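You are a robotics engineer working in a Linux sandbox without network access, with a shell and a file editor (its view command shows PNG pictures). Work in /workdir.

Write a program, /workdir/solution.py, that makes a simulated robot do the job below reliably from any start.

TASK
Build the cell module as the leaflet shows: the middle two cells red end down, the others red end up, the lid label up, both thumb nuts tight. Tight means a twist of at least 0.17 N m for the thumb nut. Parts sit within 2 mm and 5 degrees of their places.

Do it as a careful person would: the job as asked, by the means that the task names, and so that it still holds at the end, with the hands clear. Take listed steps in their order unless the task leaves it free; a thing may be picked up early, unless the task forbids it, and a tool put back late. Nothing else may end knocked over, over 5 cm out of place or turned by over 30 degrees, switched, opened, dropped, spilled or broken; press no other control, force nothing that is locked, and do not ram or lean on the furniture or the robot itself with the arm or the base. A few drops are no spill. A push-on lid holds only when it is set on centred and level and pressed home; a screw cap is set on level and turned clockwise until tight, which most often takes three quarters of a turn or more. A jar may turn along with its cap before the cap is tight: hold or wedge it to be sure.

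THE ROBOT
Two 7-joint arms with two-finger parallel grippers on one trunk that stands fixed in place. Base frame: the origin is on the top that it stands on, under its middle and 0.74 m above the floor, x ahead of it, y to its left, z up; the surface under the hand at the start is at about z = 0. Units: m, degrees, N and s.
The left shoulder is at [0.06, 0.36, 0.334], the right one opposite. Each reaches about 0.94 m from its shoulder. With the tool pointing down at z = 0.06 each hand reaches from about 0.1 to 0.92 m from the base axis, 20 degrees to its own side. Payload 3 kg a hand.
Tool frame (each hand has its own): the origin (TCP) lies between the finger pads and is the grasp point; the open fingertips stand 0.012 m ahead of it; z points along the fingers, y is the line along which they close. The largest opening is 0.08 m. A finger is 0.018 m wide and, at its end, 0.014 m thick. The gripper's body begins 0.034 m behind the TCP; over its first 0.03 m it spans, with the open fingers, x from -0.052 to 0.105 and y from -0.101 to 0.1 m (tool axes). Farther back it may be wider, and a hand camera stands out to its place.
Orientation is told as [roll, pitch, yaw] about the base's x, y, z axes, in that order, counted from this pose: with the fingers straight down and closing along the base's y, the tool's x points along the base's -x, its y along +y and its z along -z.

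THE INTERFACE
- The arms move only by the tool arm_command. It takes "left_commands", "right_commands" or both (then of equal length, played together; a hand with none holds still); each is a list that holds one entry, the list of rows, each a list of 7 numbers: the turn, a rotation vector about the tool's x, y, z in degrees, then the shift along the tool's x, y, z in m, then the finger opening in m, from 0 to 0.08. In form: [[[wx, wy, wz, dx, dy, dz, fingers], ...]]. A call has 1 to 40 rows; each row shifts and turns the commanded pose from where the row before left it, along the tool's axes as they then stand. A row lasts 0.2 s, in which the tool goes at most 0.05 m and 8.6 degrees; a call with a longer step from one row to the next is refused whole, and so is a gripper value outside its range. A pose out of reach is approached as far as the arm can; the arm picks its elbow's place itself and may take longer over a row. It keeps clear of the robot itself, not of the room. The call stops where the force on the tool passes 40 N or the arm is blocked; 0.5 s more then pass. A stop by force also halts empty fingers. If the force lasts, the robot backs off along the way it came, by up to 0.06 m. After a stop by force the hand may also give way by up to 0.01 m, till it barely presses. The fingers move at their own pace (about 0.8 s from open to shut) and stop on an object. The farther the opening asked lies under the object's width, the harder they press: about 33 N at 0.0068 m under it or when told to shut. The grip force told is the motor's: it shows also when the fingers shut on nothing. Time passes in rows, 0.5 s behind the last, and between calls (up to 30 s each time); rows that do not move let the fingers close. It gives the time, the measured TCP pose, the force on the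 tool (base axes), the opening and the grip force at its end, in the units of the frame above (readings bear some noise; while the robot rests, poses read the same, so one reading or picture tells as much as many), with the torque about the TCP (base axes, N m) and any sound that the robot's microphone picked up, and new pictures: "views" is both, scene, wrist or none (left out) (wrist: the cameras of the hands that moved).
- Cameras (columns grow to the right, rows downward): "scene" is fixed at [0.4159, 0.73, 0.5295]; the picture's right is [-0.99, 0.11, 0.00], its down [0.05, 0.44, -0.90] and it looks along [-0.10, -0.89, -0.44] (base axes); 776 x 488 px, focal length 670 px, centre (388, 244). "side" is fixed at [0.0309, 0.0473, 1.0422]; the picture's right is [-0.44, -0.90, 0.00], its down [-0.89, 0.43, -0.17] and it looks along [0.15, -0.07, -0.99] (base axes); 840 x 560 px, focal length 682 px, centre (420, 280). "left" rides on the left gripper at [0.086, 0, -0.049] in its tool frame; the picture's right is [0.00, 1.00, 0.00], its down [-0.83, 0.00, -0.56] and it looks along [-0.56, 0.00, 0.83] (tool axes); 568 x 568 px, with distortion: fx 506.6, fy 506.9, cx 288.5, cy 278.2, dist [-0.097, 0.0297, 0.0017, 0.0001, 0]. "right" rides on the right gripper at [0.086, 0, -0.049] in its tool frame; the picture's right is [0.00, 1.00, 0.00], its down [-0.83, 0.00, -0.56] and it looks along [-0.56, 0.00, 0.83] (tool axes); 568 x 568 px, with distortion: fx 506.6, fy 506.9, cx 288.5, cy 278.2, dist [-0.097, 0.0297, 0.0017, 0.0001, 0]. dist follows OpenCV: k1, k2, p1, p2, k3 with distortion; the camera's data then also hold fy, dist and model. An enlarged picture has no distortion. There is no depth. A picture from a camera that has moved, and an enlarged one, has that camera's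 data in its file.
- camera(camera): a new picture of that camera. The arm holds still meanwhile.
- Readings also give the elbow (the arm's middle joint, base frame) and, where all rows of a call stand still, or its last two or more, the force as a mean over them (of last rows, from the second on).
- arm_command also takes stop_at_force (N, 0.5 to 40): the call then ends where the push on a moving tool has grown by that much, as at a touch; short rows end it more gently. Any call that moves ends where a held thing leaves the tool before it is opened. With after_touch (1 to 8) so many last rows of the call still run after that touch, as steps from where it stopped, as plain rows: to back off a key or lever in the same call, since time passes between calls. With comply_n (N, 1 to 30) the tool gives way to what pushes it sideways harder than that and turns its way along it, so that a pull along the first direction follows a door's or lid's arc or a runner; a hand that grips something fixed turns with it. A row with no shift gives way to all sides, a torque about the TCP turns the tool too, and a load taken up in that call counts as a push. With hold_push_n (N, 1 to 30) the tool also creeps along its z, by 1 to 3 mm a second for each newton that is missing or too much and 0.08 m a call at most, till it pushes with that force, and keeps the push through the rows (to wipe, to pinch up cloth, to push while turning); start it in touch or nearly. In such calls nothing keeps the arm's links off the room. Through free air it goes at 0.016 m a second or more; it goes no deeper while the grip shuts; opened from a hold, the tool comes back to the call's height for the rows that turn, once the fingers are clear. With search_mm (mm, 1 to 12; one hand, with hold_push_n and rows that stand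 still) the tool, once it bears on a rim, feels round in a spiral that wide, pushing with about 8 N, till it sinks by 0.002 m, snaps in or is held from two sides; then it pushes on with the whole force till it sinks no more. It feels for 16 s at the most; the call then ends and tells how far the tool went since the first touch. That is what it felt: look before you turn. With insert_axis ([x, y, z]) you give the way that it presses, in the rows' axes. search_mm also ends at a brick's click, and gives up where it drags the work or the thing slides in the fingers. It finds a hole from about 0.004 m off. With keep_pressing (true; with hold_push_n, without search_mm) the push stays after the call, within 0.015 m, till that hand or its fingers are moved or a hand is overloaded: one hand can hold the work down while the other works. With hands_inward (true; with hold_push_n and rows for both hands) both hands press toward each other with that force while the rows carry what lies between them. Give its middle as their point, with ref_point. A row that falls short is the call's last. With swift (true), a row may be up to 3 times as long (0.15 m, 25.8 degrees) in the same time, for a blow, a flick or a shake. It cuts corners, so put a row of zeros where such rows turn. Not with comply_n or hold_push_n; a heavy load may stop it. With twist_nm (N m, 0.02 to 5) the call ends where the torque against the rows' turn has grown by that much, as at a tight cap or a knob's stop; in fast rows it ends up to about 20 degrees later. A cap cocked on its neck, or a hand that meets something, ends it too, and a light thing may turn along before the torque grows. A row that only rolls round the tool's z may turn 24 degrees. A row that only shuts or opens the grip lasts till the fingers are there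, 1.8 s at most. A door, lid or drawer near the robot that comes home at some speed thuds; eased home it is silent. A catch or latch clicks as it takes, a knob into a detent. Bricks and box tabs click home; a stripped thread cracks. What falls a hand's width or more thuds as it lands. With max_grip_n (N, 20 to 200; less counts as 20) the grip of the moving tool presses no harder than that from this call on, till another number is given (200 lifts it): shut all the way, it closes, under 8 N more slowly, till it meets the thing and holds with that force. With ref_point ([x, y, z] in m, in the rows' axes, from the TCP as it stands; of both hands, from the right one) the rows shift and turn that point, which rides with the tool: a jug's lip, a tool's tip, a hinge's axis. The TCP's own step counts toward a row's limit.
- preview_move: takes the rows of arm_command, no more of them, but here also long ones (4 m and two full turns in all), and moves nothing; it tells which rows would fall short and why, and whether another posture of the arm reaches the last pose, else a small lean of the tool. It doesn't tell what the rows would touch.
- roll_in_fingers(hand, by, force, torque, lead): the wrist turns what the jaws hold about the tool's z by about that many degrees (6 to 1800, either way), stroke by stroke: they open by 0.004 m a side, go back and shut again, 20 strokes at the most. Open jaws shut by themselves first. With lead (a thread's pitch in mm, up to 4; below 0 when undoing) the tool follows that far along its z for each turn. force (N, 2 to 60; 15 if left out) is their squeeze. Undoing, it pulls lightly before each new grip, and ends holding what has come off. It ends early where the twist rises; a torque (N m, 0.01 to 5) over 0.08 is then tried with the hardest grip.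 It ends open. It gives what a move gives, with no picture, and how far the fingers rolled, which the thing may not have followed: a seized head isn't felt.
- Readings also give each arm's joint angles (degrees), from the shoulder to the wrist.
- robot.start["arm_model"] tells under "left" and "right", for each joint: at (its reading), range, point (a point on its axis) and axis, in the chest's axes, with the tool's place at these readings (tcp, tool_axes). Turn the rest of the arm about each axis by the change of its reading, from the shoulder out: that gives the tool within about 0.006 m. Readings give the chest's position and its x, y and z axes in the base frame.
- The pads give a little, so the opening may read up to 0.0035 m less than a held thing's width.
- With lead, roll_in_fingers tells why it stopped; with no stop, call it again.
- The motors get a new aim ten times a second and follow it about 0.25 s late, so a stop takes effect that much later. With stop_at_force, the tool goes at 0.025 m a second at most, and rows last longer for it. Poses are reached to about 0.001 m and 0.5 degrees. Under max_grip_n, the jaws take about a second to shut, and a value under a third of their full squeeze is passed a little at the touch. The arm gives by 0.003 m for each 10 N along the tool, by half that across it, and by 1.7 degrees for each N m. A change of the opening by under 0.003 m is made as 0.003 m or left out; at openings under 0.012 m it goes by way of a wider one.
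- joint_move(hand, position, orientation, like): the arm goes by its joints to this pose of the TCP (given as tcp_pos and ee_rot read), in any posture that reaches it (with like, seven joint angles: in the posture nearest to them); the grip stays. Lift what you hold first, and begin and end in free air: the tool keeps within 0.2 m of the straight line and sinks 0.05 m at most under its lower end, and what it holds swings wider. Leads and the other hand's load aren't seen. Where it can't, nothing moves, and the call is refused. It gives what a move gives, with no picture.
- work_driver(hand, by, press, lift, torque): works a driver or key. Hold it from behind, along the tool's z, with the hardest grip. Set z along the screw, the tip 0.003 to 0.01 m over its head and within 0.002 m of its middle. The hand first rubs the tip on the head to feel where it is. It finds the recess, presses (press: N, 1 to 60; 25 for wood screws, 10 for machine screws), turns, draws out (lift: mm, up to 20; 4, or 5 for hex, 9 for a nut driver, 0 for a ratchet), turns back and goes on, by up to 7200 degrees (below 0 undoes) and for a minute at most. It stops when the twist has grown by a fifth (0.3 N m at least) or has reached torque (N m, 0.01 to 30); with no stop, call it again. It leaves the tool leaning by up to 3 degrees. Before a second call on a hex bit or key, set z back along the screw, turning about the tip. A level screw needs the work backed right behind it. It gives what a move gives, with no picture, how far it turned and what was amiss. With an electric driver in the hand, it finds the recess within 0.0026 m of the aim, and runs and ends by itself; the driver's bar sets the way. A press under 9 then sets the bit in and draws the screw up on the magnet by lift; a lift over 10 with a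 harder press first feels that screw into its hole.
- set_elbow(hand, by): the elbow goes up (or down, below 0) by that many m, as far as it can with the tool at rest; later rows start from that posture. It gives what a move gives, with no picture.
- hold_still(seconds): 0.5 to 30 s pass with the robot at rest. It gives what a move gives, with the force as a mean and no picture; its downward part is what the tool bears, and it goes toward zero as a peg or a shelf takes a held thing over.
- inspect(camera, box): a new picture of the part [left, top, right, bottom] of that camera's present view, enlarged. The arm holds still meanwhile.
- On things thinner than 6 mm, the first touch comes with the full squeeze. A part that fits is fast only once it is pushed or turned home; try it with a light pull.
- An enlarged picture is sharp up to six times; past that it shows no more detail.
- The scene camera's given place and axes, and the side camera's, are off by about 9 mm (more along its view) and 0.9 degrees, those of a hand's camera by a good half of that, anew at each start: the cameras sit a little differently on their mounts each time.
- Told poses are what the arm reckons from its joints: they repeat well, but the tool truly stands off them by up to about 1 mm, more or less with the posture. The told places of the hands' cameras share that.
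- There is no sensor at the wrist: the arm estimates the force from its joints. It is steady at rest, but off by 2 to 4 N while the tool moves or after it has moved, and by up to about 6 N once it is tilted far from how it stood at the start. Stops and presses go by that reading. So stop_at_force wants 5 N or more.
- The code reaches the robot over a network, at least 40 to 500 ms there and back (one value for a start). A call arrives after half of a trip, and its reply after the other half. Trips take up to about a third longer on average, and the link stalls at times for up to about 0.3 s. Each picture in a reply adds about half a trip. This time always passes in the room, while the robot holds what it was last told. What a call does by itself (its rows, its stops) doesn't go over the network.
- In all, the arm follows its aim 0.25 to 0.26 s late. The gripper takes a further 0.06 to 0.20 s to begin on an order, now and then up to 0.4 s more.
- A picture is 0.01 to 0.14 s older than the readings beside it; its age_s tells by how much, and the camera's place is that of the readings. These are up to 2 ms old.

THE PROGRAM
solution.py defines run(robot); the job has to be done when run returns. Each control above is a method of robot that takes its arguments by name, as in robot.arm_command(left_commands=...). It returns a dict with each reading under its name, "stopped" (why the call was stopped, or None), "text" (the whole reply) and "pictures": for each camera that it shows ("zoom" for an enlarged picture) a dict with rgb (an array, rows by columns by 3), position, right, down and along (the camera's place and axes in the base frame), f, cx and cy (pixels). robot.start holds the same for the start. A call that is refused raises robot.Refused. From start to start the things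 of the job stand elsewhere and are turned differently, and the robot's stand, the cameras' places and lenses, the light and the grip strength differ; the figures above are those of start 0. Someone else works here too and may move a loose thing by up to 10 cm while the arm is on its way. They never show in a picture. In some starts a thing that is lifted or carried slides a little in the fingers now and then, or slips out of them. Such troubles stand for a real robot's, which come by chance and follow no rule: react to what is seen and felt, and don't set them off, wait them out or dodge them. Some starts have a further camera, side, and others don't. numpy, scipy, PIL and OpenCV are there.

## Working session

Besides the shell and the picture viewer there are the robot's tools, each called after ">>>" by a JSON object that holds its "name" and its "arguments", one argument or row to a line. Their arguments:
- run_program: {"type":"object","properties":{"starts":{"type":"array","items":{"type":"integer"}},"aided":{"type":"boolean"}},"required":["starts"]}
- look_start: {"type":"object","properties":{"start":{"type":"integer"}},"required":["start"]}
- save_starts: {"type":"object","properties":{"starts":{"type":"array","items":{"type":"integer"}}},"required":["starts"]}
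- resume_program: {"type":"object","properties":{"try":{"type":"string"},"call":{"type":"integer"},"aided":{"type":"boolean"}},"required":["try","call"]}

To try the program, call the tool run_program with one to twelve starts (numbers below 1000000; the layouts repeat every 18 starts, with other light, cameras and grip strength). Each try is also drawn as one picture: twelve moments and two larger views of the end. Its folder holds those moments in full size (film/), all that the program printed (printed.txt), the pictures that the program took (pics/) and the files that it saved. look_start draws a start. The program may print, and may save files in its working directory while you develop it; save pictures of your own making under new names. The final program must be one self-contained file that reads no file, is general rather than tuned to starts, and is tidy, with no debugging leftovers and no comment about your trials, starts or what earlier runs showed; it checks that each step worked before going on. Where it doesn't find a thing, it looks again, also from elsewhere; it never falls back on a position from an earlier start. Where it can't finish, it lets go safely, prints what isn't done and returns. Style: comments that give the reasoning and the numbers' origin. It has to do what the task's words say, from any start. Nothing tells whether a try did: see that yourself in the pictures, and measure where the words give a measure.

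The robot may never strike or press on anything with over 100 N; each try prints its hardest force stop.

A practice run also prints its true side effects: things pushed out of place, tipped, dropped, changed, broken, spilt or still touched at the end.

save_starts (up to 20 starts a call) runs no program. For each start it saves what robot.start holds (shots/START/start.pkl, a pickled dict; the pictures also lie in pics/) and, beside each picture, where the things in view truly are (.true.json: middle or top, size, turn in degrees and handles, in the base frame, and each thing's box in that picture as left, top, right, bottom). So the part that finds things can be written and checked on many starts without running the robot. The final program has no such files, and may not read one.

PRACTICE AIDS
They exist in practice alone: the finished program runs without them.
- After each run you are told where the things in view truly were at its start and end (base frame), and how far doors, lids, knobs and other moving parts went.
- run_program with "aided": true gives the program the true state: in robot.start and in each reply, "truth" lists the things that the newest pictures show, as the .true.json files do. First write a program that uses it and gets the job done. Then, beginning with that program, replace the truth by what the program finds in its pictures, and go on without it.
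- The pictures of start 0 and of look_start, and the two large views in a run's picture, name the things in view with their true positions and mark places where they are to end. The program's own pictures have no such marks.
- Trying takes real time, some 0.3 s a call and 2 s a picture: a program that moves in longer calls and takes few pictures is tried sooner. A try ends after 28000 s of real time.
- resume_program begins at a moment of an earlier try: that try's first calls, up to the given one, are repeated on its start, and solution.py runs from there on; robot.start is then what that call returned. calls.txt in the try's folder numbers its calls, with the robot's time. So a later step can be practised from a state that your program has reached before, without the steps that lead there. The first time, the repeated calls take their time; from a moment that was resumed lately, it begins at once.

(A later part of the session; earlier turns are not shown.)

```bash
cd /workdir; cat > tools_layout.py <<'E'
import pickle, json, glob, os, sys
import numpy as np, cv2
for s in range(18):
    st=pickle.load(open(f'shots/{s}/start.pkl','rb'))
    th={}
    for f in glob.glob(f'shots/{s}/pics/*.true.json'):
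        for t in json.load(open(f))['things']:
            th[(t['name'],tuple(t['centre']))]=t
    print('=== start',s, list(st['pictures']), 'L',st['left_tcp_pos'],st['left_ee_rot'],'R',st['right_tcp_pos'],st['right_ee_rot'], 'chest', st['chest position'], 'sh', st['arm_model']['left']['point'][0], st['arm_model']['right']['point'][0])
    for c in ('scene','side'):
        if c in st['pictures']:
            p=st['pictures'][c]; print('   ',c,p['position'],p['along'],p['f'],p['rgb'].shape)
    for k in sorted(th):
        t=th[k]; print('  ',t['name'],t['centre'],t['size'],t['yaw'],t['tilt'],t['foot_top_z'], {a:b for a,b in t.items() if a not in('name','centre','size','yaw','tilt','foot_top_z','box')})
E
python3 tools_layout.py
```

```text
=== start 0 ['scene', 'right', 'left', 'side'] L [0.5979, 0.1951, 0.2593] [0.0, 0.0, 0.0] R [0.5455, -0.3527, 0.3068] [0.0, 0.1, 0.0] chest [-0.0001, -0.0001, 0.334] sh [0.06, 0.36, 0.0] [0.06, -0.36, 0.0]
    scene [0.4159 0.73   0.5295] [-0.0977 -0.8917 -0.4419] 670.4 (488, 776, 3)
    side [0.0309 0.0473 1.0422] [ 0.1493 -0.0724 -0.9861] 682.1 (560, 840, 3)
   battery cell [0.066, 0.198, 0.035] [0.021, 0.021, 0.07] 142.0 0 [0.0, 0.07] {}
   battery cell [0.206, 0.134, 0.041] [0.021, 0.021, 0.07] -79.0 0 [0.006, 0.076] {}
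   battery cell [0.215, 0.084, 0.041] [0.021, 0.021, 0.07] -79.0 180 [0.006, 0.076] {}
   battery cell [0.245, 0.192, 0.041] [0.021, 0.021, 0.07] -79.0 180 [0.006, 0.076] {}
   battery cell [0.255, 0.143, 0.041] [0.021, 0.021, 0.07] -79.0 0 [0.006, 0.076] {}
   battery cell [0.256, -0.024, 0.035] [0.021, 0.021, 0.07] 134.0 0 [0.0, 0.07] {}
   cell block [0.23, 0.138, 0.012] [0.15, 0.096, 0.024] -79.0 0 [0.0, 0.024] {}
   cell case [0.132, -0.04, 0.051] [0.116, 0.054, 0.103] 8.0 0 [0.0, 0.103] {}
   contact plate [0.136, -0.18, 0.004] [0.116, 0.054, 0.008] -8.0 0 [0.0, 0.008] {}
   leaflet [0.546, -0.005, 0.133] [0.42, 0.193, 0.265] -99.0 0 [0.0, 0.265] {}
   module lid [0.259, -0.279, 0.006] [0.116, 0.054, 0.012] -173.0 0 [0.0, 0.012] {}
   thumb nut [0.301, -0.192, 0.007] [0.025, 0.025, 0.013] -126.0 0 [0.0, 0.013] {}
   thumb nut [0.328, -0.05, 0.007] [0.025, 0.025, 0.013] -87.0 0 [0.0, 0.013] {}
=== start 1 ['scene', 'right', 'left', 'side'] L [0.4808, 0.3408, 0.3347] [0.2, 0.1, -0.4] R [0.5742, -0.025, 0.2579] [0.0, 0.0, -0.1] chest [-0.0001, -0.0001, 0.334] sh [0.06, 0.36, 0.0] [0.06, -0.36, 0.0]
    scene [0.3994 0.858  0.4173] [-0.1282 -0.9275 -0.3512] 622.0 (488, 776, 3)
    side [-0.0251 -0.0605  0.9558] [ 0.3086  0.2489 -0.918 ] 541.4 (560, 840, 3)
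   battery cell [0.148, 0.177, 0.041] [0.021, 0.021, 0.07] -91.0 180 [0.006, 0.076] {}
   battery cell [0.149, 0.227, 0.041] [0.021, 0.021, 0.07] -91.0 0 [0.006, 0.076] {}
   battery cell [0.179, 0.401, 0.035] [0.021, 0.021, 0.07] 109.0 0 [0.0, 0.07] {}
   battery cell [0.199, 0.226, 0.041] [0.021, 0.021, 0.07] -91.0 0 [0.006, 0.076] {}
   battery cell [0.201, 0.276, 0.041] [0.021, 0.021, 0.07] -91.0 180 [0.006, 0.076] {}
   battery cell [0.318, 0.165, 0.035] [0.021, 0.021, 0.07] 133.0 0 [0.0, 0.07] {}
   cell case [0.233, 0.019, 0.051] [0.116, 0.054, 0.103] 60.0 0 [0.0, 0.103] {}
   contact plate [0.127, -0.189, 0.004] [0.116, 0.054, 0.008] 92.0 0 [0.0, 0.008] {}
   leaflet [0.558, 0.021, 0.133] [0.42, 0.193, 0.265] -95.0 0 [0.0, 0.265] {}
   module lid [0.266, -0.123, 0.006] [0.116, 0.054, 0.012] -72.0 0 [0.0, 0.012] {}
   thumb nut [0.357, 0.102, 0.007] [0.025, 0.025, 0.013] 99.0 0 [0.0, 0.013] {}
   thumb nut [0.391, 0.018, 0.007] [0.025, 0.025, 0.013] 173.0 0 [0.0, 0.013] {}
=== start 2 ['scene', 'right', 'left', 'side'] L [0.4673, 0.2701, 0.3471] [0.0, 0.0, 0.0] R [0.5802, -0.1437, 0.2858] [0.1, -0.1, 0.0] chest [0.0, -0.0001, 0.3339] sh [0.06, 0.36, 0.0] [0.06, -0.36, 0.0]
    scene [0.1618 0.807  0.4696] [ 0.0434 -0.9274 -0.3716] 630.5 (488, 776, 3)
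    side [0.2526 0.8268 1.0759] [ 0.0509 -0.6818 -0.7298] 769.3 (560, 840, 3)
   battery cell [0.268, 0.124, 0.041] [0.021, 0.021, 0.07] -86.0 0 [0.006, 0.076] {}
   battery cell [0.271, 0.074, 0.041] [0.021, 0.021, 0.07] -86.0 180 [0.006, 0.076] {}
   battery cell [0.314, 0.177, 0.041] [0.021, 0.021, 0.07] -86.0 180 [0.006, 0.076] {}
   battery cell [0.318, 0.128, 0.041] [0.021, 0.021, 0.07] -86.0 0 [0.006, 0.076] {}
   battery cell [0.4, 0.151, 0.035] [0.021, 0.021, 0.07] 102.0 0 [0.0, 0.07] {}
   battery cell [0.409, 0.198, 0.035] [0.021, 0.021, 0.07] -104.0 0 [0.0, 0.07] {}
   cell block [0.293, 0.126, 0.012] [0.15, 0.096, 0.024] -86.0 0 [0.0, 0.024] {}
   cell case [0.141, 0.173, 0.051] [0.116, 0.054, 0.103] 55.0 0 [0.0, 0.103] {}
   contact plate [0.271, -0.112, 0.004] [0.116, 0.054, 0.008] 123.0 0 [0.0, 0.008] {}
   leaflet [0.588, -0.049, 0.133] [0.42, 0.193, 0.265] -101.0 0 [0.0, 0.265] {}
   module lid [0.327, -0.264, 0.006] [0.116, 0.054, 0.012] 162.0 0 [0.0, 0.012] {}
   thumb nut [0.363, -0.041, 0.007] [0.025, 0.025, 0.013] 61.0 0 [0.0, 0.013] {}
   thumb nut [0.369, -0.142, 0.007] [0.025, 0.025, 0.013] -118.0 0 [0.0, 0.013] {}
=== start 3 ['scene', 'right', 'left', 'side'] L [0.5333, 0.3287, 0.2599] [0.0, 0.0, 0.1] R [0.5435, -0.1638, 0.2942] [0.0, 0.0, -0.1] chest [-0.0001, 0.0002, 0.3339] sh [0.06, 0.36, 0.0] [0.06, -0.36, 0.0]
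    scene [-0.1001 -0.0123  0.8757] [ 0.3618 -0.0742 -0.9293] 292.4 (488, 776, 3)
    side [0.1978 0.6941 0.6759] [ 0.1702 -0.7697 -0.6154] 752.0 (560, 840, 3)
   battery cell [0.101, 0.123, 0.035] [0.021, 0.021, 0.07] 79.0 0 [0.0, 0.07] {}
   battery cell [0.302, 0.176, 0.041] [0.021, 0.021, 0.07] -97.0 180 [0.006, 0.076] {}
   battery cell [0.308, 0.225, 0.041] [0.021, 0.021, 0.07] -97.0 0 [0.006, 0.076] {}
   battery cell [0.358, 0.219, 0.041] [0.021, 0.021, 0.07] -97.0 0 [0.006, 0.076] {}
   battery cell [0.364, 0.269, 0.041] [0.021, 0.021, 0.07] -97.0 180 [0.006, 0.076] {}
   battery cell [0.437, 0.116, 0.035] [0.021, 0.021, 0.07] 167.0 0 [0.0, 0.07] {}
   cell block [0.333, 0.222, 0.012] [0.15, 0.096, 0.024] -97.0 0 [0.0, 0.024] {}
   cell case [0.285, -0.055, 0.051] [0.116, 0.054, 0.103] -91.0 0 [0.0, 0.103] {}
   contact plate [0.21, -0.252, 0.004] [0.116, 0.054, 0.008] 65.0 0 [0.0, 0.008] {}
   leaflet [0.59, -0.085, 0.133] [0.42, 0.193, 0.265] -89.0 0 [0.0, 0.265] {}
   module lid [0.358, -0.243, 0.006] [0.116, 0.054, 0.012] 76.0 0 [0.0, 0.012] {}
   thumb nut [0.279, 0.093, 0.007] [0.025, 0.025, 0.013] -135.0 0 [0.0, 0.013] {}
   thumb nut [0.429, 0.012, 0.007] [0.025, 0.025, 0.013] 61.0 0 [0.0, 0.013] {}
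=== start 4 ['scene', 'right', 'left', 'side'] L [0.5076, 0.2364, 0.2797] [0.0, -0.1, 0.0] R [0.5232, -0.2251, 0.3184] [-0.1, 0.0, 0.0] chest [0.0001, -0.0001, 0.334] sh [0.06, 0.36, 0.0] [0.06, -0.36, 0.0]
    scene [0.2553 0.7999 0.4713] [ 0.1107 -0.9245 -0.3647] 670.4 (488, 776, 3)
    side [-0.0178 -0.0169  1.0023] [ 0.1979  0.013  -0.9801] 675.4 (560, 840, 3)
   battery cell [0.196, 0.193, 0.035] [0.021, 0.021, 0.07] 144.0 0 [0.0, 0.07] {}
   battery cell [0.252, 0.015, 0.035] [0.021, 0.021, 0.07] 29.0 0 [0.0, 0.07] {}
   battery cell [0.257, 0.109, 0.041] [0.021, 0.021, 0.07] -96.0 180 [0.006, 0.076] {}
   battery cell [0.262, 0.158, 0.041] [0.021, 0.021, 0.07] -96.0 0 [0.006, 0.076] {}
   battery cell [0.312, 0.153, 0.041] [0.021, 0.021, 0.07] -96.0 0 [0.006, 0.076] {}
   battery cell [0.317, 0.203, 0.041] [0.021, 0.021, 0.07] -96.0 180 [0.006, 0.076] {}
   cell block [0.287, 0.156, 0.012] [0.15, 0.096, 0.024] -96.0 0 [0.0, 0.024] {}
   cell case [0.15, -0.065, 0.051] [0.116, 0.054, 0.103] -179.0 0 [0.0, 0.103] {}
   contact plate [0.206, -0.192, 0.004] [0.116, 0.054, 0.008] 171.0 0 [0.0, 0.008] {}
   leaflet [0.528, 0.005, 0.133] [0.42, 0.193, 0.265] -88.0 0 [0.0, 0.265] {}
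   module lid [0.347, -0.134, 0.006] [0.116, 0.054, 0.012] -72.0 0 [0.0, 0.012] {}
   thumb nut [0.302, -0.03, 0.007] [0.025, 0.025, 0.013] 75.0 0 [0.0, 0.013] {}
   thumb nut [0.391, -0.03, 0.007] [0.025, 0.025, 0.013] 70.0 0 [0.0, 0.013] {}
=== start 5 ['scene', 'right', 'left', 'side'] L [0.5862, 0.2184, 0.3052] [0.0, -0.1, -0.1] R [0.5833, -0.1835, 0.3321] [0.0, 0.0, 0.0] chest [-0.0002, 0.0, 0.3341] sh [0.06, 0.36, 0.0] [0.06, -0.36, 0.0]
    scene [0.1644 0.7638 0.4933] [ 0.278  -0.8772 -0.3913] 670.4 (488, 776, 3)
    side [0.4844 0.8273 1.009 ] [-0.1809 -0.6421 -0.7449] 769.3 (560, 840, 3)
   battery cell [0.118, 0.143, 0.035] [0.021, 0.021, 0.07] -116.0 0 [0.0, 0.07] {}
   battery cell [0.334, 0.116, 0.041] [0.021, 0.021, 0.07] -99.0 180 [0.006, 0.076] {}
   battery cell [0.342, 0.165, 0.041] [0.021, 0.021, 0.07] -99.0 0 [0.006, 0.076] {}
   battery cell [0.391, 0.157, 0.041] [0.021, 0.021, 0.07] -99.0 0 [0.006, 0.076] {}
   battery cell [0.399, 0.207, 0.041] [0.021, 0.021, 0.07] -99.0 180 [0.006, 0.076] {}
   battery cell [0.438, -0.095, 0.035] [0.021, 0.021, 0.07] -160.0 0 [0.0, 0.07] {}
   cell block [0.367, 0.161, 0.012] [0.15, 0.096, 0.024] -99.0 0 [0.0, 0.024] {}
   cell case [0.205, 0.005, 0.051] [0.116, 0.054, 0.103] -18.0 0 [0.0, 0.103] {}
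   contact plate [0.26, -0.174, 0.004] [0.116, 0.054, 0.008] 135.0 0 [0.0, 0.008] {}
   leaflet [0.59, 0.0, 0.133] [0.42, 0.193, 0.265] -95.0 0 [0.0, 0.265] {}
   module lid [0.38, -0.208, 0.006] [0.116, 0.054, 0.012] -98.0 0 [0.0, 0.012] {}
   thumb nut [0.313, -0.062, 0.007] [0.025, 0.025, 0.013] 95.0 0 [0.0, 0.013] {}
   thumb nut [0.403, 0.021, 0.007] [0.025, 0.025, 0.013] 112.0 0 [0.0, 0.013] {}
=== start 6 ['scene', 'right', 'left', 'side'] L [0.4396, 0.3611, 0.3297] [0.0, 0.1, 0.1] R [0.5494, -0.1075, 0.2694] [0.0, 0.0, 0.1] chest [-0.0002, -0.0001, 0.3339] sh [0.06, 0.36, 0.0] [0.06, -0.36, 0.0]
    scene [-0.094   0.016   0.8809] [ 0.4299  0.1045 -0.8968] 355.2 (488, 776, 3)
    side [0.2686 0.7112 0.6761] [-0.0167 -0.7571 -0.6531] 757.1 (560, 840, 3)
   battery cell [0.033, 0.161, 0.035] [0.021, 0.021, 0.07] 161.0 0 [0.0, 0.07] {}
   battery cell [0.227, 0.209, 0.041] [0.021, 0.021, 0.07] -92.0 180 [0.006, 0.076] {}
   battery cell [0.228, 0.259, 0.041] [0.021, 0.021, 0.07] -92.0 0 [0.006, 0.076] {}
   battery cell [0.278, 0.257, 0.041] [0.021, 0.021, 0.07] -92.0 0 [0.006, 0.076] {}
   battery cell [0.28, 0.307, 0.041] [0.021, 0.021, 0.07] -92.0 180 [0.006, 0.076] {}
   battery cell [0.329, 0.057, 0.035] [0.021, 0.021, 0.07] -39.0 0 [0.0, 0.07] {}
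   cell block [0.253, 0.258, 0.012] [0.15, 0.096, 0.024] -92.0 0 [0.0, 0.024] {}
   cell case [0.245, 0.082, 0.051] [0.116, 0.054, 0.103] -86.0 0 [0.0, 0.103] {}
   contact plate [0.117, -0.201, 0.004] [0.116, 0.054, 0.008] 147.0 0 [0.0, 0.008] {}
   leaflet [0.519, -0.081, 0.133] [0.42, 0.193, 0.265] -89.0 0 [0.0, 0.265] {}
   module lid [0.297, -0.116, 0.006] [0.116, 0.054, 0.012] -131.0 0 [0.0, 0.012] {}
   thumb nut [0.316, 0.131, 0.007] [0.025, 0.025, 0.013] -9.0 0 [0.0, 0.013] {}
   thumb nut [0.387, -0.013, 0.007] [0.025, 0.025, 0.013] 101.0 0 [0.0, 0.013] {}
=== start 7 ['scene', 'right', 'left', 'side'] L [0.5586, 0.0434, 0.3057] [0.0, -0.1, 0.0] R [0.5141, -0.433, 0.3619] [0.0, 0.0, 0.1] chest [-0.0001, -0.0, 0.334] sh [0.06, 0.36, 0.0] [0.06, -0.36, 0.0]
    scene [-0.3466  0.346   0.4987] [ 0.6785 -0.6149 -0.402 ] 646.5 (488, 776, 3)
    side [0.4638 0.8497 0.7724] [-0.2081 -0.8245 -0.5262] 769.3 (560, 840, 3)
   battery cell [0.098, 0.019, 0.035] [0.021, 0.021, 0.07] -82.0 0 [0.0, 0.07] {}
   battery cell [0.287, 0.032, 0.041] [0.021, 0.021, 0.07] -89.0 0 [0.006, 0.076] {}
   battery cell [0.288, -0.018, 0.041] [0.021, 0.021, 0.07] -89.0 180 [0.006, 0.076] {}
   battery cell [0.331, -0.087, 0.035] [0.021, 0.021, 0.07] -69.0 0 [0.0, 0.07] {}
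   battery cell [0.336, 0.083, 0.041] [0.021, 0.021, 0.07] -89.0 180 [0.006, 0.076] {}
   battery cell [0.337, 0.033, 0.041] [0.021, 0.021, 0.07] -89.0 0 [0.006, 0.076] {}
   cell block [0.312, 0.033, 0.012] [0.15, 0.096, 0.024] -89.0 0 [0.0, 0.024] {}
   cell case [0.185, -0.081, 0.051] [0.116, 0.054, 0.103] -38.0 0 [0.0, 0.103] {}
   contact plate [0.163, -0.219, 0.004] [0.116, 0.054, 0.008] -23.0 0 [0.0, 0.008] {}
   leaflet [0.559, -0.225, 0.133] [0.42, 0.193, 0.265] -83.0 0 [0.0, 0.265] {}
   module lid [0.227, -0.378, 0.006] [0.116, 0.054, 0.012] 105.0 0 [0.0, 0.012] {}
   thumb nut [0.281, -0.092, 0.007] [0.025, 0.025, 0.013] 82.0 0 [0.0, 0.013] {}
   thumb nut [0.343, -0.152, 0.007] [0.025, 0.025, 0.013] 108.0 0 [0.0, 0.013] {}
=== start 8 ['scene', 'right', 'left', 'side'] L [0.5305, 0.2954, 0.3154] [0.0, 0.0, 0.1] R [0.5022, -0.1539, 0.262] [0.0, 0.0, 0.0] chest [-0.0, -0.0, 0.3339] sh [0.06, 0.36, 0.0] [0.06, -0.36, 0.0]
    scene [0.1467 0.771  0.5253] [ 0.2943 -0.8258 -0.4812] 618.2 (488, 776, 3)
    side [0.1911 1.0702 1.3713] [ 0.1135 -0.627  -0.7707] 769.3 (560, 840, 3)
   battery cell [0.185, 0.287, 0.035] [0.021, 0.021, 0.07] -9.0 0 [0.0, 0.07] {}
   battery cell [0.277, 0.15, 0.041] [0.021, 0.021, 0.07] -100.0 180 [0.006, 0.076] {}
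   battery cell [0.285, 0.199, 0.041] [0.021, 0.021, 0.07] -100.0 0 [0.006, 0.076] {}
   battery cell [0.335, 0.191, 0.041] [0.021, 0.021, 0.07] -100.0 0 [0.006, 0.076] {}
   battery cell [0.343, 0.24, 0.041] [0.021, 0.021, 0.07] -100.0 180 [0.006, 0.076] {}
   battery cell [0.468, 0.132, 0.035] [0.021, 0.021, 0.07] 45.0 0 [0.0, 0.07] {}
   cell block [0.31, 0.195, 0.012] [0.15, 0.096, 0.024] -100.0 0 [0.0, 0.024] {}
   cell case [0.269, -0.01, 0.051] [0.116, 0.054, 0.103] 0.0 0 [0.0, 0.103] {}
   contact plate [0.127, -0.212, 0.004] [0.116, 0.054, 0.008] -33.0 0 [0.0, 0.008] {}
   leaflet [0.61, 0.048, 0.133] [0.42, 0.193, 0.265] -90.0 0 [0.0, 0.265] {}
   module lid [0.285, -0.169, 0.006] [0.116, 0.054, 0.012] -157.0 0 [0.0, 0.012] {}
   thumb nut [0.304, 0.077, 0.007] [0.025, 0.025, 0.013] 98.0 0 [0.0, 0.013] {}
   thumb nut [0.399, -0.023, 0.007] [0.025, 0.025, 0.013] -148.0 0 [0.0, 0.013] {}
=== start 9 ['scene', 'right', 'left', 'side'] L [0.6298, 0.2849, 0.2935] [0.0, -0.1, 0.0] R [0.4717, -0.116, 0.2626] [0.0, 0.0, 0.0] chest [0.0, -0.0, 0.3339] sh [0.06, 0.36, 0.0] [0.06, -0.36, 0.0]
    scene [0.1151 0.8477 0.5267] [ 0.1915 -0.8919 -0.4097] 567.9 (488, 776, 3)
    side [0.471  1.2864 1.2337] [-0.1698 -0.7396 -0.6513] 769.3 (560, 840, 3)
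   battery cell [0.193, 0.19, 0.035] [0.021, 0.021, 0.07] 10.0 0 [0.0, 0.07] {}
   battery cell [0.279, -0.033, 0.035] [0.021, 0.021, 0.07] -176.0 0 [0.0, 0.07] {}
   battery cell [0.294, 0.119, 0.041] [0.021, 0.021, 0.07] -96.0 180 [0.006, 0.076] {}
   battery cell [0.299, 0.169, 0.041] [0.021, 0.021, 0.07] -96.0 0 [0.006, 0.076] {}
   battery cell [0.349, 0.164, 0.041] [0.021, 0.021, 0.07] -96.0 0 [0.006, 0.076] {}
   battery cell [0.354, 0.213, 0.041] [0.021, 0.021, 0.07] -96.0 180 [0.006, 0.076] {}
   cell block [0.324, 0.166, 0.012] [0.15, 0.096, 0.024] -96.0 0 [0.0, 0.024] {}
   cell case [0.128, 0.085, 0.051] [0.116, 0.054, 0.103] -72.0 0 [0.0, 0.103] {}
   contact plate [0.266, -0.186, 0.004] [0.116, 0.054, 0.008] 101.0 0 [0.0, 0.008] {}
   leaflet [0.596, -0.021, 0.133] [0.42, 0.193, 0.265] -99.0 0 [0.0, 0.265] {}
   module lid [0.384, -0.2, 0.006] [0.116, 0.054, 0.012] -140.0 0 [0.0, 0.012] {}
   thumb nut [0.283, 0.015, 0.007] [0.025, 0.025, 0.013] -69.0 0 [0.0, 0.013] {}
   thumb nut [0.4, -0.059, 0.007] [0.025, 0.025, 0.013] 92.0 0 [0.0, 0.013] {}
=== start 10 ['scene', 'right', 'left', 'side'] L [0.4495, 0.3932, 0.3514] [0.0, 0.0, 0.0] R [0.5799, -0.0037, 0.2806] [0.0, 0.0, 0.0] chest [0.0001, -0.0001, 0.3342] sh [0.06, 0.36, 0.0] [0.06, -0.36, 0.0]
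    scene [0.5482 1.192  0.5176] [-0.2553 -0.9159 -0.3098] 670.4 (488, 776, 3)
    side [-0.0754 -0.3298  0.8459] [ 0.3908  0.5181 -0.7609] 604.4 (560, 840, 3)
   battery cell [0.131, 0.19, 0.041] [0.021, 0.021, 0.07] -108.0 180 [0.006, 0.076] {}
   battery cell [0.146, 0.238, 0.041] [0.021, 0.021, 0.07] -108.0 0 [0.006, 0.076] {}
   battery cell [0.189, 0.398, 0.035] [0.021, 0.021, 0.07] 66.0 0 [0.0, 0.07] {}
   battery cell [0.194, 0.223, 0.041] [0.021, 0.021, 0.07] -108.0 0 [0.006, 0.076] {}
   battery cell [0.209, 0.27, 0.041] [0.021, 0.021, 0.07] -108.0 180 [0.006, 0.076] {}
   battery cell [0.32, 0.202, 0.035] [0.021, 0.021, 0.07] -162.0 0 [0.0, 0.07] {}
   cell case [0.191, 0.069, 0.051] [0.116, 0.054, 0.103] -26.0 0 [0.0, 0.103] {}
   contact plate [0.17, -0.088, 0.004] [0.116, 0.054, 0.008] -9.0 0 [0.0, 0.008] {}
   leaflet [0.55, 0.057, 0.133] [0.42, 0.193, 0.265] -95.0 0 [0.0, 0.265] {}
   module lid [0.337, -0.167, 0.006] [0.116, 0.054, 0.012] 65.0 0 [0.0, 0.012] {}
   thumb nut [0.357, 0.152, 0.007] [0.025, 0.025, 0.013] 129.0 0 [0.0, 0.013] {}
   thumb nut [0.373, -0.021, 0.007] [0.025, 0.025, 0.013] 29.0 0 [0.0, 0.013] {}
=== start 11 ['scene', 'right', 'left', 'side'] L [0.6079, 0.2476, 0.3187] [0.0, 0.0, -0.1] R [0.5048, -0.2735, 0.3055] [0.0, 0.0, 0.0] chest [0.0002, 0.0001, 0.3339] sh [0.06, 0.36, 0.0] [0.06, -0.36, 0.0]
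    scene [0.3914 0.8042 0.5099] [-0.0392 -0.9078 -0.4175] 670.4 (488, 776, 3)
    side [-0.0396 -0.1742  1.0001] [ 0.3665  0.2474 -0.8969] 552.4 (560, 840, 3)
   battery cell [0.253, 0.255, 0.035] [0.021, 0.021, 0.07] 67.0 0 [0.0, 0.07] {}
   battery cell [0.332, 0.154, 0.041] [0.021, 0.021, 0.07] -86.0 0 [0.006, 0.076] {}
   battery cell [0.335, 0.104, 0.041] [0.021, 0.021, 0.07] -86.0 180 [0.006, 0.076] {}
   battery cell [0.378, 0.208, 0.041] [0.021, 0.021, 0.07] -86.0 180 [0.006, 0.076] {}
   battery cell [0.382, 0.158, 0.041] [0.021, 0.021, 0.07] -86.0 0 [0.006, 0.076] {}
   battery cell [0.438, 0.103, 0.035] [0.021, 0.021, 0.07] -104.0 0 [0.0, 0.07] {}
   cell block [0.357, 0.156, 0.012] [0.15, 0.096, 0.024] -86.0 0 [0.0, 0.024] {}
   cell case [0.174, -0.067, 0.051] [0.116, 0.054, 0.103] 115.0 0 [0.0, 0.103] {}
   contact plate [0.151, -0.229, 0.004] [0.116, 0.054, 0.008] -41.0 0 [0.0, 0.008] {}
   leaflet [0.592, -0.008, 0.133] [0.42, 0.193, 0.265] -97.0 0 [0.0, 0.265] {}
   module lid [0.304, -0.202, 0.006] [0.116, 0.054, 0.012] 73.0 0 [0.0, 0.012] {}
   thumb nut [0.317, -0.07, 0.007] [0.025, 0.025, 0.013] 51.0 0 [0.0, 0.013] {}
   thumb nut [0.407, -0.169, 0.007] [0.025, 0.025, 0.013] -100.0 0 [0.0, 0.013] {}
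=== start 12 ['scene', 'right', 'left', 'side'] L [0.5391, 0.4002, 0.2765] [0.1, 0.0, -0.1] R [0.5732, -0.3603, 0.2759] [0.0, 0.0, 0.0] chest [-0.0002, -0.0, 0.334] sh [0.06, 0.36, 0.0] [0.06, -0.36, 0.0]
    scene [0.4571 0.9241 0.4368] [-0.2364 -0.9298 -0.2823] 670.4 (488, 776, 3)
    side [ 0.0116 -0.114   1.127 ] [ 0.1973  0.1636 -0.9666] 769.3 (560, 840, 3)
   battery cell [0.119, 0.26, 0.035] [0.021, 0.021, 0.07] 8.0 0 [0.0, 0.07] {}
   battery cell [0.243, 0.172, 0.041] [0.021, 0.021, 0.07] -88.0 0 [0.006, 0.076] {}
   battery cell [0.245, 0.122, 0.041] [0.021, 0.021, 0.07] -88.0 180 [0.006, 0.076] {}
   battery cell [0.291, 0.224, 0.041] [0.021, 0.021, 0.07] -88.0 180 [0.006, 0.076] {}
   battery cell [0.293, 0.174, 0.041] [0.021, 0.021, 0.07] -88.0 0 [0.006, 0.076] {}
   battery cell [0.401, 0.112, 0.035] [0.021, 0.021, 0.07] -79.0 0 [0.0, 0.07] {}
   cell block [0.268, 0.173, 0.012] [0.15, 0.096, 0.024] -88.0 0 [0.0, 0.024] {}
   cell case [0.1, 0.119, 0.051] [0.116, 0.054, 0.103] 11.0 0 [0.0, 0.103] {}
   contact plate [0.183, -0.183, 0.004] [0.116, 0.054, 0.008] -93.0 0 [0.0, 0.008] {}
   leaflet [0.546, -0.013, 0.133] [0.42, 0.193, 0.265] -86.0 0 [0.0, 0.265] {}
   module lid [0.326, -0.216, 0.006] [0.116, 0.054, 0.012] -103.0 0 [0.0, 0.012] {}
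   thumb nut [0.268, 0.066, 0.007] [0.025, 0.025, 0.013] 179.0 0 [0.0, 0.013] {}
   thumb nut [0.394, 0.023, 0.007] [0.025, 0.025, 0.013] -71.0 0 [0.0, 0.013] {}
=== start 13 ['scene', 'right', 'left', 'side'] L [0.5586, 0.1623, 0.3313] [-0.1, -0.1, 0.1] R [0.5144, -0.2116, 0.2685] [0.0, 0.0, 0.0] chest [-0.0001, 0.0001, 0.334] sh [0.06, 0.36, 0.0] [0.06, -0.36, 0.0]
    scene [0.3087 0.7865 0.3678] [ 0.0112 -0.9647 -0.2631] 670.4 (488, 776, 3)
    side [ 0.0442 -0.1041  0.9441] [ 0.2808  0.1473 -0.9484] 491.5 (560, 840, 3)
   battery cell [0.116, 0.168, 0.035] [0.021, 0.021, 0.07] -179.0 0 [0.0, 0.07] {}
   battery cell [0.304, 0.191, 0.041] [0.021, 0.021, 0.07] -89.0 0 [0.006, 0.076] {}
   battery cell [0.305, 0.141, 0.041] [0.021, 0.021, 0.07] -89.0 180 [0.006, 0.076] {}
   battery cell [0.353, 0.241, 0.041] [0.021, 0.021, 0.07] -89.0 180 [0.006, 0.076] {}
   battery cell [0.354, 0.191, 0.041] [0.021, 0.021, 0.07] -89.0 0 [0.006, 0.076] {}
   battery cell [0.429, 0.07, 0.035] [0.021, 0.021, 0.07] 151.0 0 [0.0, 0.07] {}
   cell block [0.329, 0.191, 0.012] [0.15, 0.096, 0.024] -89.0 0 [0.0, 0.024] {}
   cell case [0.222, -0.132, 0.051] [0.116, 0.054, 0.103] -78.0 0 [0.0, 0.103] {}
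   contact plate [0.186, 0.042, 0.004] [0.116, 0.054, 0.008] -48.0 0 [0.0, 0.008] {}
   leaflet [0.571, -0.085, 0.133] [0.42, 0.193, 0.265] -93.0 0 [0.0, 0.265] {}
   module lid [0.32, -0.068, 0.006] [0.116, 0.054, 0.012] -100.0 0 [0.0, 0.012] {}
   thumb nut [0.4, -0.011, 0.007] [0.025, 0.025, 0.013] -85.0 0 [0.0, 0.013] {}
   thumb nut [0.411, -0.139, 0.007] [0.025, 0.025, 0.013] 59.0 0 [0.0, 0.013] {}
=== start 14 ['scene', 'right', 'left', 'side'] L [0.5468, 0.2518, 0.2992] [0.0, 0.1, 0.0] R [0.4933, -0.2649, 0.2577] [0.0, 0.0, 0.0] chest [0.0001, 0.0001, 0.3338] sh [0.06, 0.36, 0.0] [0.06, -0.36, 0.0]
    scene [0.5327 0.7597 0.3796] [-0.3363 -0.8936 -0.2972] 652.3 (488, 776, 3)
    side [-1.0720e-01 -8.0000e-04  1.3305e+00] [ 0.281  -0.0056 -0.9597] 769.3 (560, 840, 3)
   battery cell [0.118, 0.224, 0.035] [0.021, 0.021, 0.07] 122.0 0 [0.0, 0.07] {}
   battery cell [0.307, 0.155, 0.041] [0.021, 0.021, 0.07] -87.0 0 [0.006, 0.076] {}
   battery cell [0.309, 0.105, 0.041] [0.021, 0.021, 0.07] -87.0 180 [0.006, 0.076] {}
   battery cell [0.355, 0.207, 0.041] [0.021, 0.021, 0.07] -87.0 180 [0.006, 0.076] {}
   battery cell [0.357, 0.157, 0.041] [0.021, 0.021, 0.07] -87.0 0 [0.006, 0.076] {}
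   battery cell [0.415, 0.053, 0.035] [0.021, 0.021, 0.07] -82.0 0 [0.0, 0.07] {}
   cell block [0.332, 0.156, 0.012] [0.15, 0.096, 0.024] -87.0 0 [0.0, 0.024] {}
   cell case [0.221, -0.041, 0.051] [0.116, 0.054, 0.103] -25.0 0 [0.0, 0.103] {}
   contact plate [0.196, -0.209, 0.004] [0.116, 0.054, 0.008] 103.0 0 [0.0, 0.008] {}
   leaflet [0.582, 0.107, 0.133] [0.42, 0.193, 0.265] -87.0 0 [0.0, 0.265] {}
   module lid [0.406, -0.232, 0.006] [0.116, 0.054, 0.012] -54.0 0 [0.0, 0.012] {}
   thumb nut [0.396, -0.035, 0.007] [0.025, 0.025, 0.013] 147.0 0 [0.0, 0.013] {}
   thumb nut [0.424, -0.104, 0.007] [0.025, 0.025, 0.013] -7.0 0 [0.0, 0.013] {}
=== start 15 ['scene', 'right', 'left', 'side'] L [0.4878, 0.2781, 0.3029] [0.0, -0.1, 0.0] R [0.6454, -0.174, 0.3357] [0.0, 0.0, 0.0] chest [-0.0001, -0.0001, 0.334] sh [0.06, 0.36, 0.0] [0.06, -0.36, 0.0]
    scene [-0.0944 -0.0017  0.879 ] [ 0.4167 -0.0107 -0.909 ] 330.5 (488, 776, 3)
    side [0.2759 0.6636 0.8505] [ 0.0695 -0.6401 -0.7651] 645.8 (560, 840, 3)
   battery cell [0.26, 0.306, 0.01] [0.021, 0.021, 0.07] -166.0 90 [-0.002, 0.023] {}
   battery cell [0.261, 0.13, 0.041] [0.021, 0.021, 0.07] -91.0 180 [0.006, 0.076] {}
   battery cell [0.262, 0.18, 0.041] [0.021, 0.021, 0.07] -91.0 0 [0.006, 0.076] {}
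   battery cell [0.312, 0.179, 0.041] [0.021, 0.021, 0.07] -91.0 0 [0.006, 0.076] {}
   battery cell [0.313, 0.229, 0.041] [0.021, 0.021, 0.07] -91.0 180 [0.006, 0.076] {}
   battery cell [0.402, 0.049, 0.035] [0.021, 0.021, 0.07] 111.0 0 [0.0, 0.07] {}
   cell block [0.287, 0.18, 0.012] [0.15, 0.096, 0.024] -91.0 0 [0.0, 0.024] {}
   cell case [0.121, 0.099, 0.051] [0.116, 0.054, 0.103] 83.0 0 [0.0, 0.103] {}
   contact plate [0.262, -0.034, 0.004] [0.116, 0.054, 0.008] -80.0 0 [0.0, 0.008] {}
   leaflet [0.542, 0.061, 0.133] [0.42, 0.193, 0.265] -89.0 0 [0.0, 0.265] {}
   module lid [0.26, -0.19, 0.006] [0.116, 0.054, 0.012] -121.0 0 [0.0, 0.012] {}
   thumb nut [0.319, 0.071, 0.007] [0.025, 0.025, 0.013] 78.0 0 [0.0, 0.013] {}
   thumb nut [0.347, -0.103, 0.007] [0.025, 0.025, 0.013] -49.0 0 [0.0, 0.013] {}
=== start 16 ['scene', 'right', 'left', 'side'] L [0.5596, 0.3362, 0.3274] [0.0, 0.0, -0.1] R [0.5203, -0.2107, 0.3526] [0.0, 0.0, 0.0] chest [0.0001, -0.0001, 0.3337] sh [0.06, 0.36, 0.0] [0.06, -0.36, 0.0]
    scene [-0.0964  0.002   0.8775] [ 0.3953  0.0123 -0.9185] 296.9 (488, 776, 3)
    side [0.4584 0.7907 0.6515] [-0.2129 -0.7907 -0.574 ] 769.3 (560, 840, 3)
   battery cell [0.31, 0.112, 0.041] [0.021, 0.021, 0.07] -90.0 180 [0.006, 0.076] {}
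   battery cell [0.31, 0.162, 0.041] [0.021, 0.021, 0.07] -90.0 0 [0.006, 0.076] {}
   battery cell [0.36, 0.162, 0.041] [0.021, 0.021, 0.07] -90.0 0 [0.006, 0.076] {}
   battery cell [0.361, 0.212, 0.041] [0.021, 0.021, 0.07] -90.0 180 [0.006, 0.076] {}
   battery cell [0.389, 0.294, 0.035] [0.021, 0.021, 0.07] -13.0 0 [0.0, 0.07] {}
   battery cell [0.448, -0.03, 0.035] [0.021, 0.021, 0.07] -118.0 0 [0.0, 0.07] {}
   cell block [0.335, 0.162, 0.012] [0.15, 0.096, 0.024] -90.0 0 [0.0, 0.024] {}
   cell case [0.127, 0.056, 0.051] [0.116, 0.054, 0.103] 80.0 0 [0.0, 0.103] {}
   contact plate [0.148, -0.089, 0.004] [0.116, 0.054, 0.008] 137.0 0 [0.0, 0.008] {}
   leaflet [0.591, -0.017, 0.133] [0.42, 0.193, 0.265] -91.0 0 [0.0, 0.265] {}
   module lid [0.37, -0.178, 0.006] [0.116, 0.054, 0.012] -14.0 0 [0.0, 0.012] {}
   thumb nut [0.35, -0.071, 0.007] [0.025, 0.025, 0.013] -6.0 0 [0.0, 0.013] {}
   thumb nut [0.362, 0.029, 0.007] [0.025, 0.025, 0.013] -78.0 0 [0.0, 0.013] {}
=== start 17 ['scene', 'right', 'left', 'side'] L [0.6154, -0.013, 0.32] [0.0, 0.0, 0.1] R [0.3485, -0.5219, 0.3036] [0.1, -0.1, -0.1] chest [-0.0001, -0.0, 0.3341] sh [0.06, 0.36, 0.0] [0.06, -0.36, 0.0]
    scene [0.5531 0.5377 0.3703] [-0.339  -0.9152 -0.2178] 670.4 (488, 776, 3)
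    side [-0.266  -0.917   0.8082] [ 0.5016  0.482  -0.7184] 769.3 (560, 840, 3)
   battery cell [0.116, -0.155, 0.035] [0.021, 0.021, 0.07] 87.0 0 [0.0, 0.07] {}
   battery cell [0.28, -0.251, 0.041] [0.021, 0.021, 0.07] -85.0 0 [0.006, 0.076] {}
   battery cell [0.284, -0.3, 0.041] [0.021, 0.021, 0.07] -85.0 180 [0.006, 0.076] {}
   battery cell [0.3, -0.368, 0.035] [0.021, 0.021, 0.07] 51.0 0 [0.0, 0.07] {}
   battery cell [0.325, -0.197, 0.041] [0.021, 0.021, 0.07] -85.0 180 [0.006, 0.076] {}
   battery cell [0.329, -0.246, 0.041] [0.021, 0.021, 0.07] -85.0 0 [0.006, 0.076] {}
   cell block [0.304, -0.248, 0.012] [0.15, 0.096, 0.024] -85.0 0 [0.0, 0.024] {}
   cell case [0.336, -0.642, 0.051] [0.116, 0.054, 0.103] -104.0 0 [0.0, 0.103] {}
   contact plate [0.174, -0.452, 0.004] [0.116, 0.054, 0.008] 111.0 0 [0.0, 0.008] {}
   leaflet [0.524, -0.526, 0.133] [0.42, 0.193, 0.265] -94.0 0 [0.0, 0.265] {}
   module lid [0.096, -0.634, 0.006] [0.116, 0.054, 0.012] 96.0 0 [0.0, 0.012] {}
   thumb nut [0.299, -0.424, 0.007] [0.025, 0.025, 0.013] -159.0 0 [0.0, 0.013] {}
   thumb nut [0.302, -0.506, 0.007] [0.025, 0.025, 0.013] -94.0 0 [0.0, 0.013] {}
```

```bash
cd /workdir; mkdir -p v; python3 -c "
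import pickle,cv2,numpy as np
for cam in ('scene','side'):
  for g in range(3):
    ims=[]
    for s in range(g*6,g*6+6):
        st=pickle.load(open(f'shots/{s}/start.pkl','rb'))
        if cam in st['pictures']:
            im=st['pictures'][cam]['rgb'][:,:,::-1].copy()
            im=cv2.resize(im,(776,500))
        else: im=np.zeros((500,776,3),np.uint8)
        cv2.putText(im,str(s),(10,30),0,1,(0,255,255),2)
        ims.append(im)
    cv2.imwrite(f'v/{cam}{g}.jpg',np.vstack([np.hstack(ims[i:i+2]) for i in (0,2,4)]))
"
```

```text
(no output)
```

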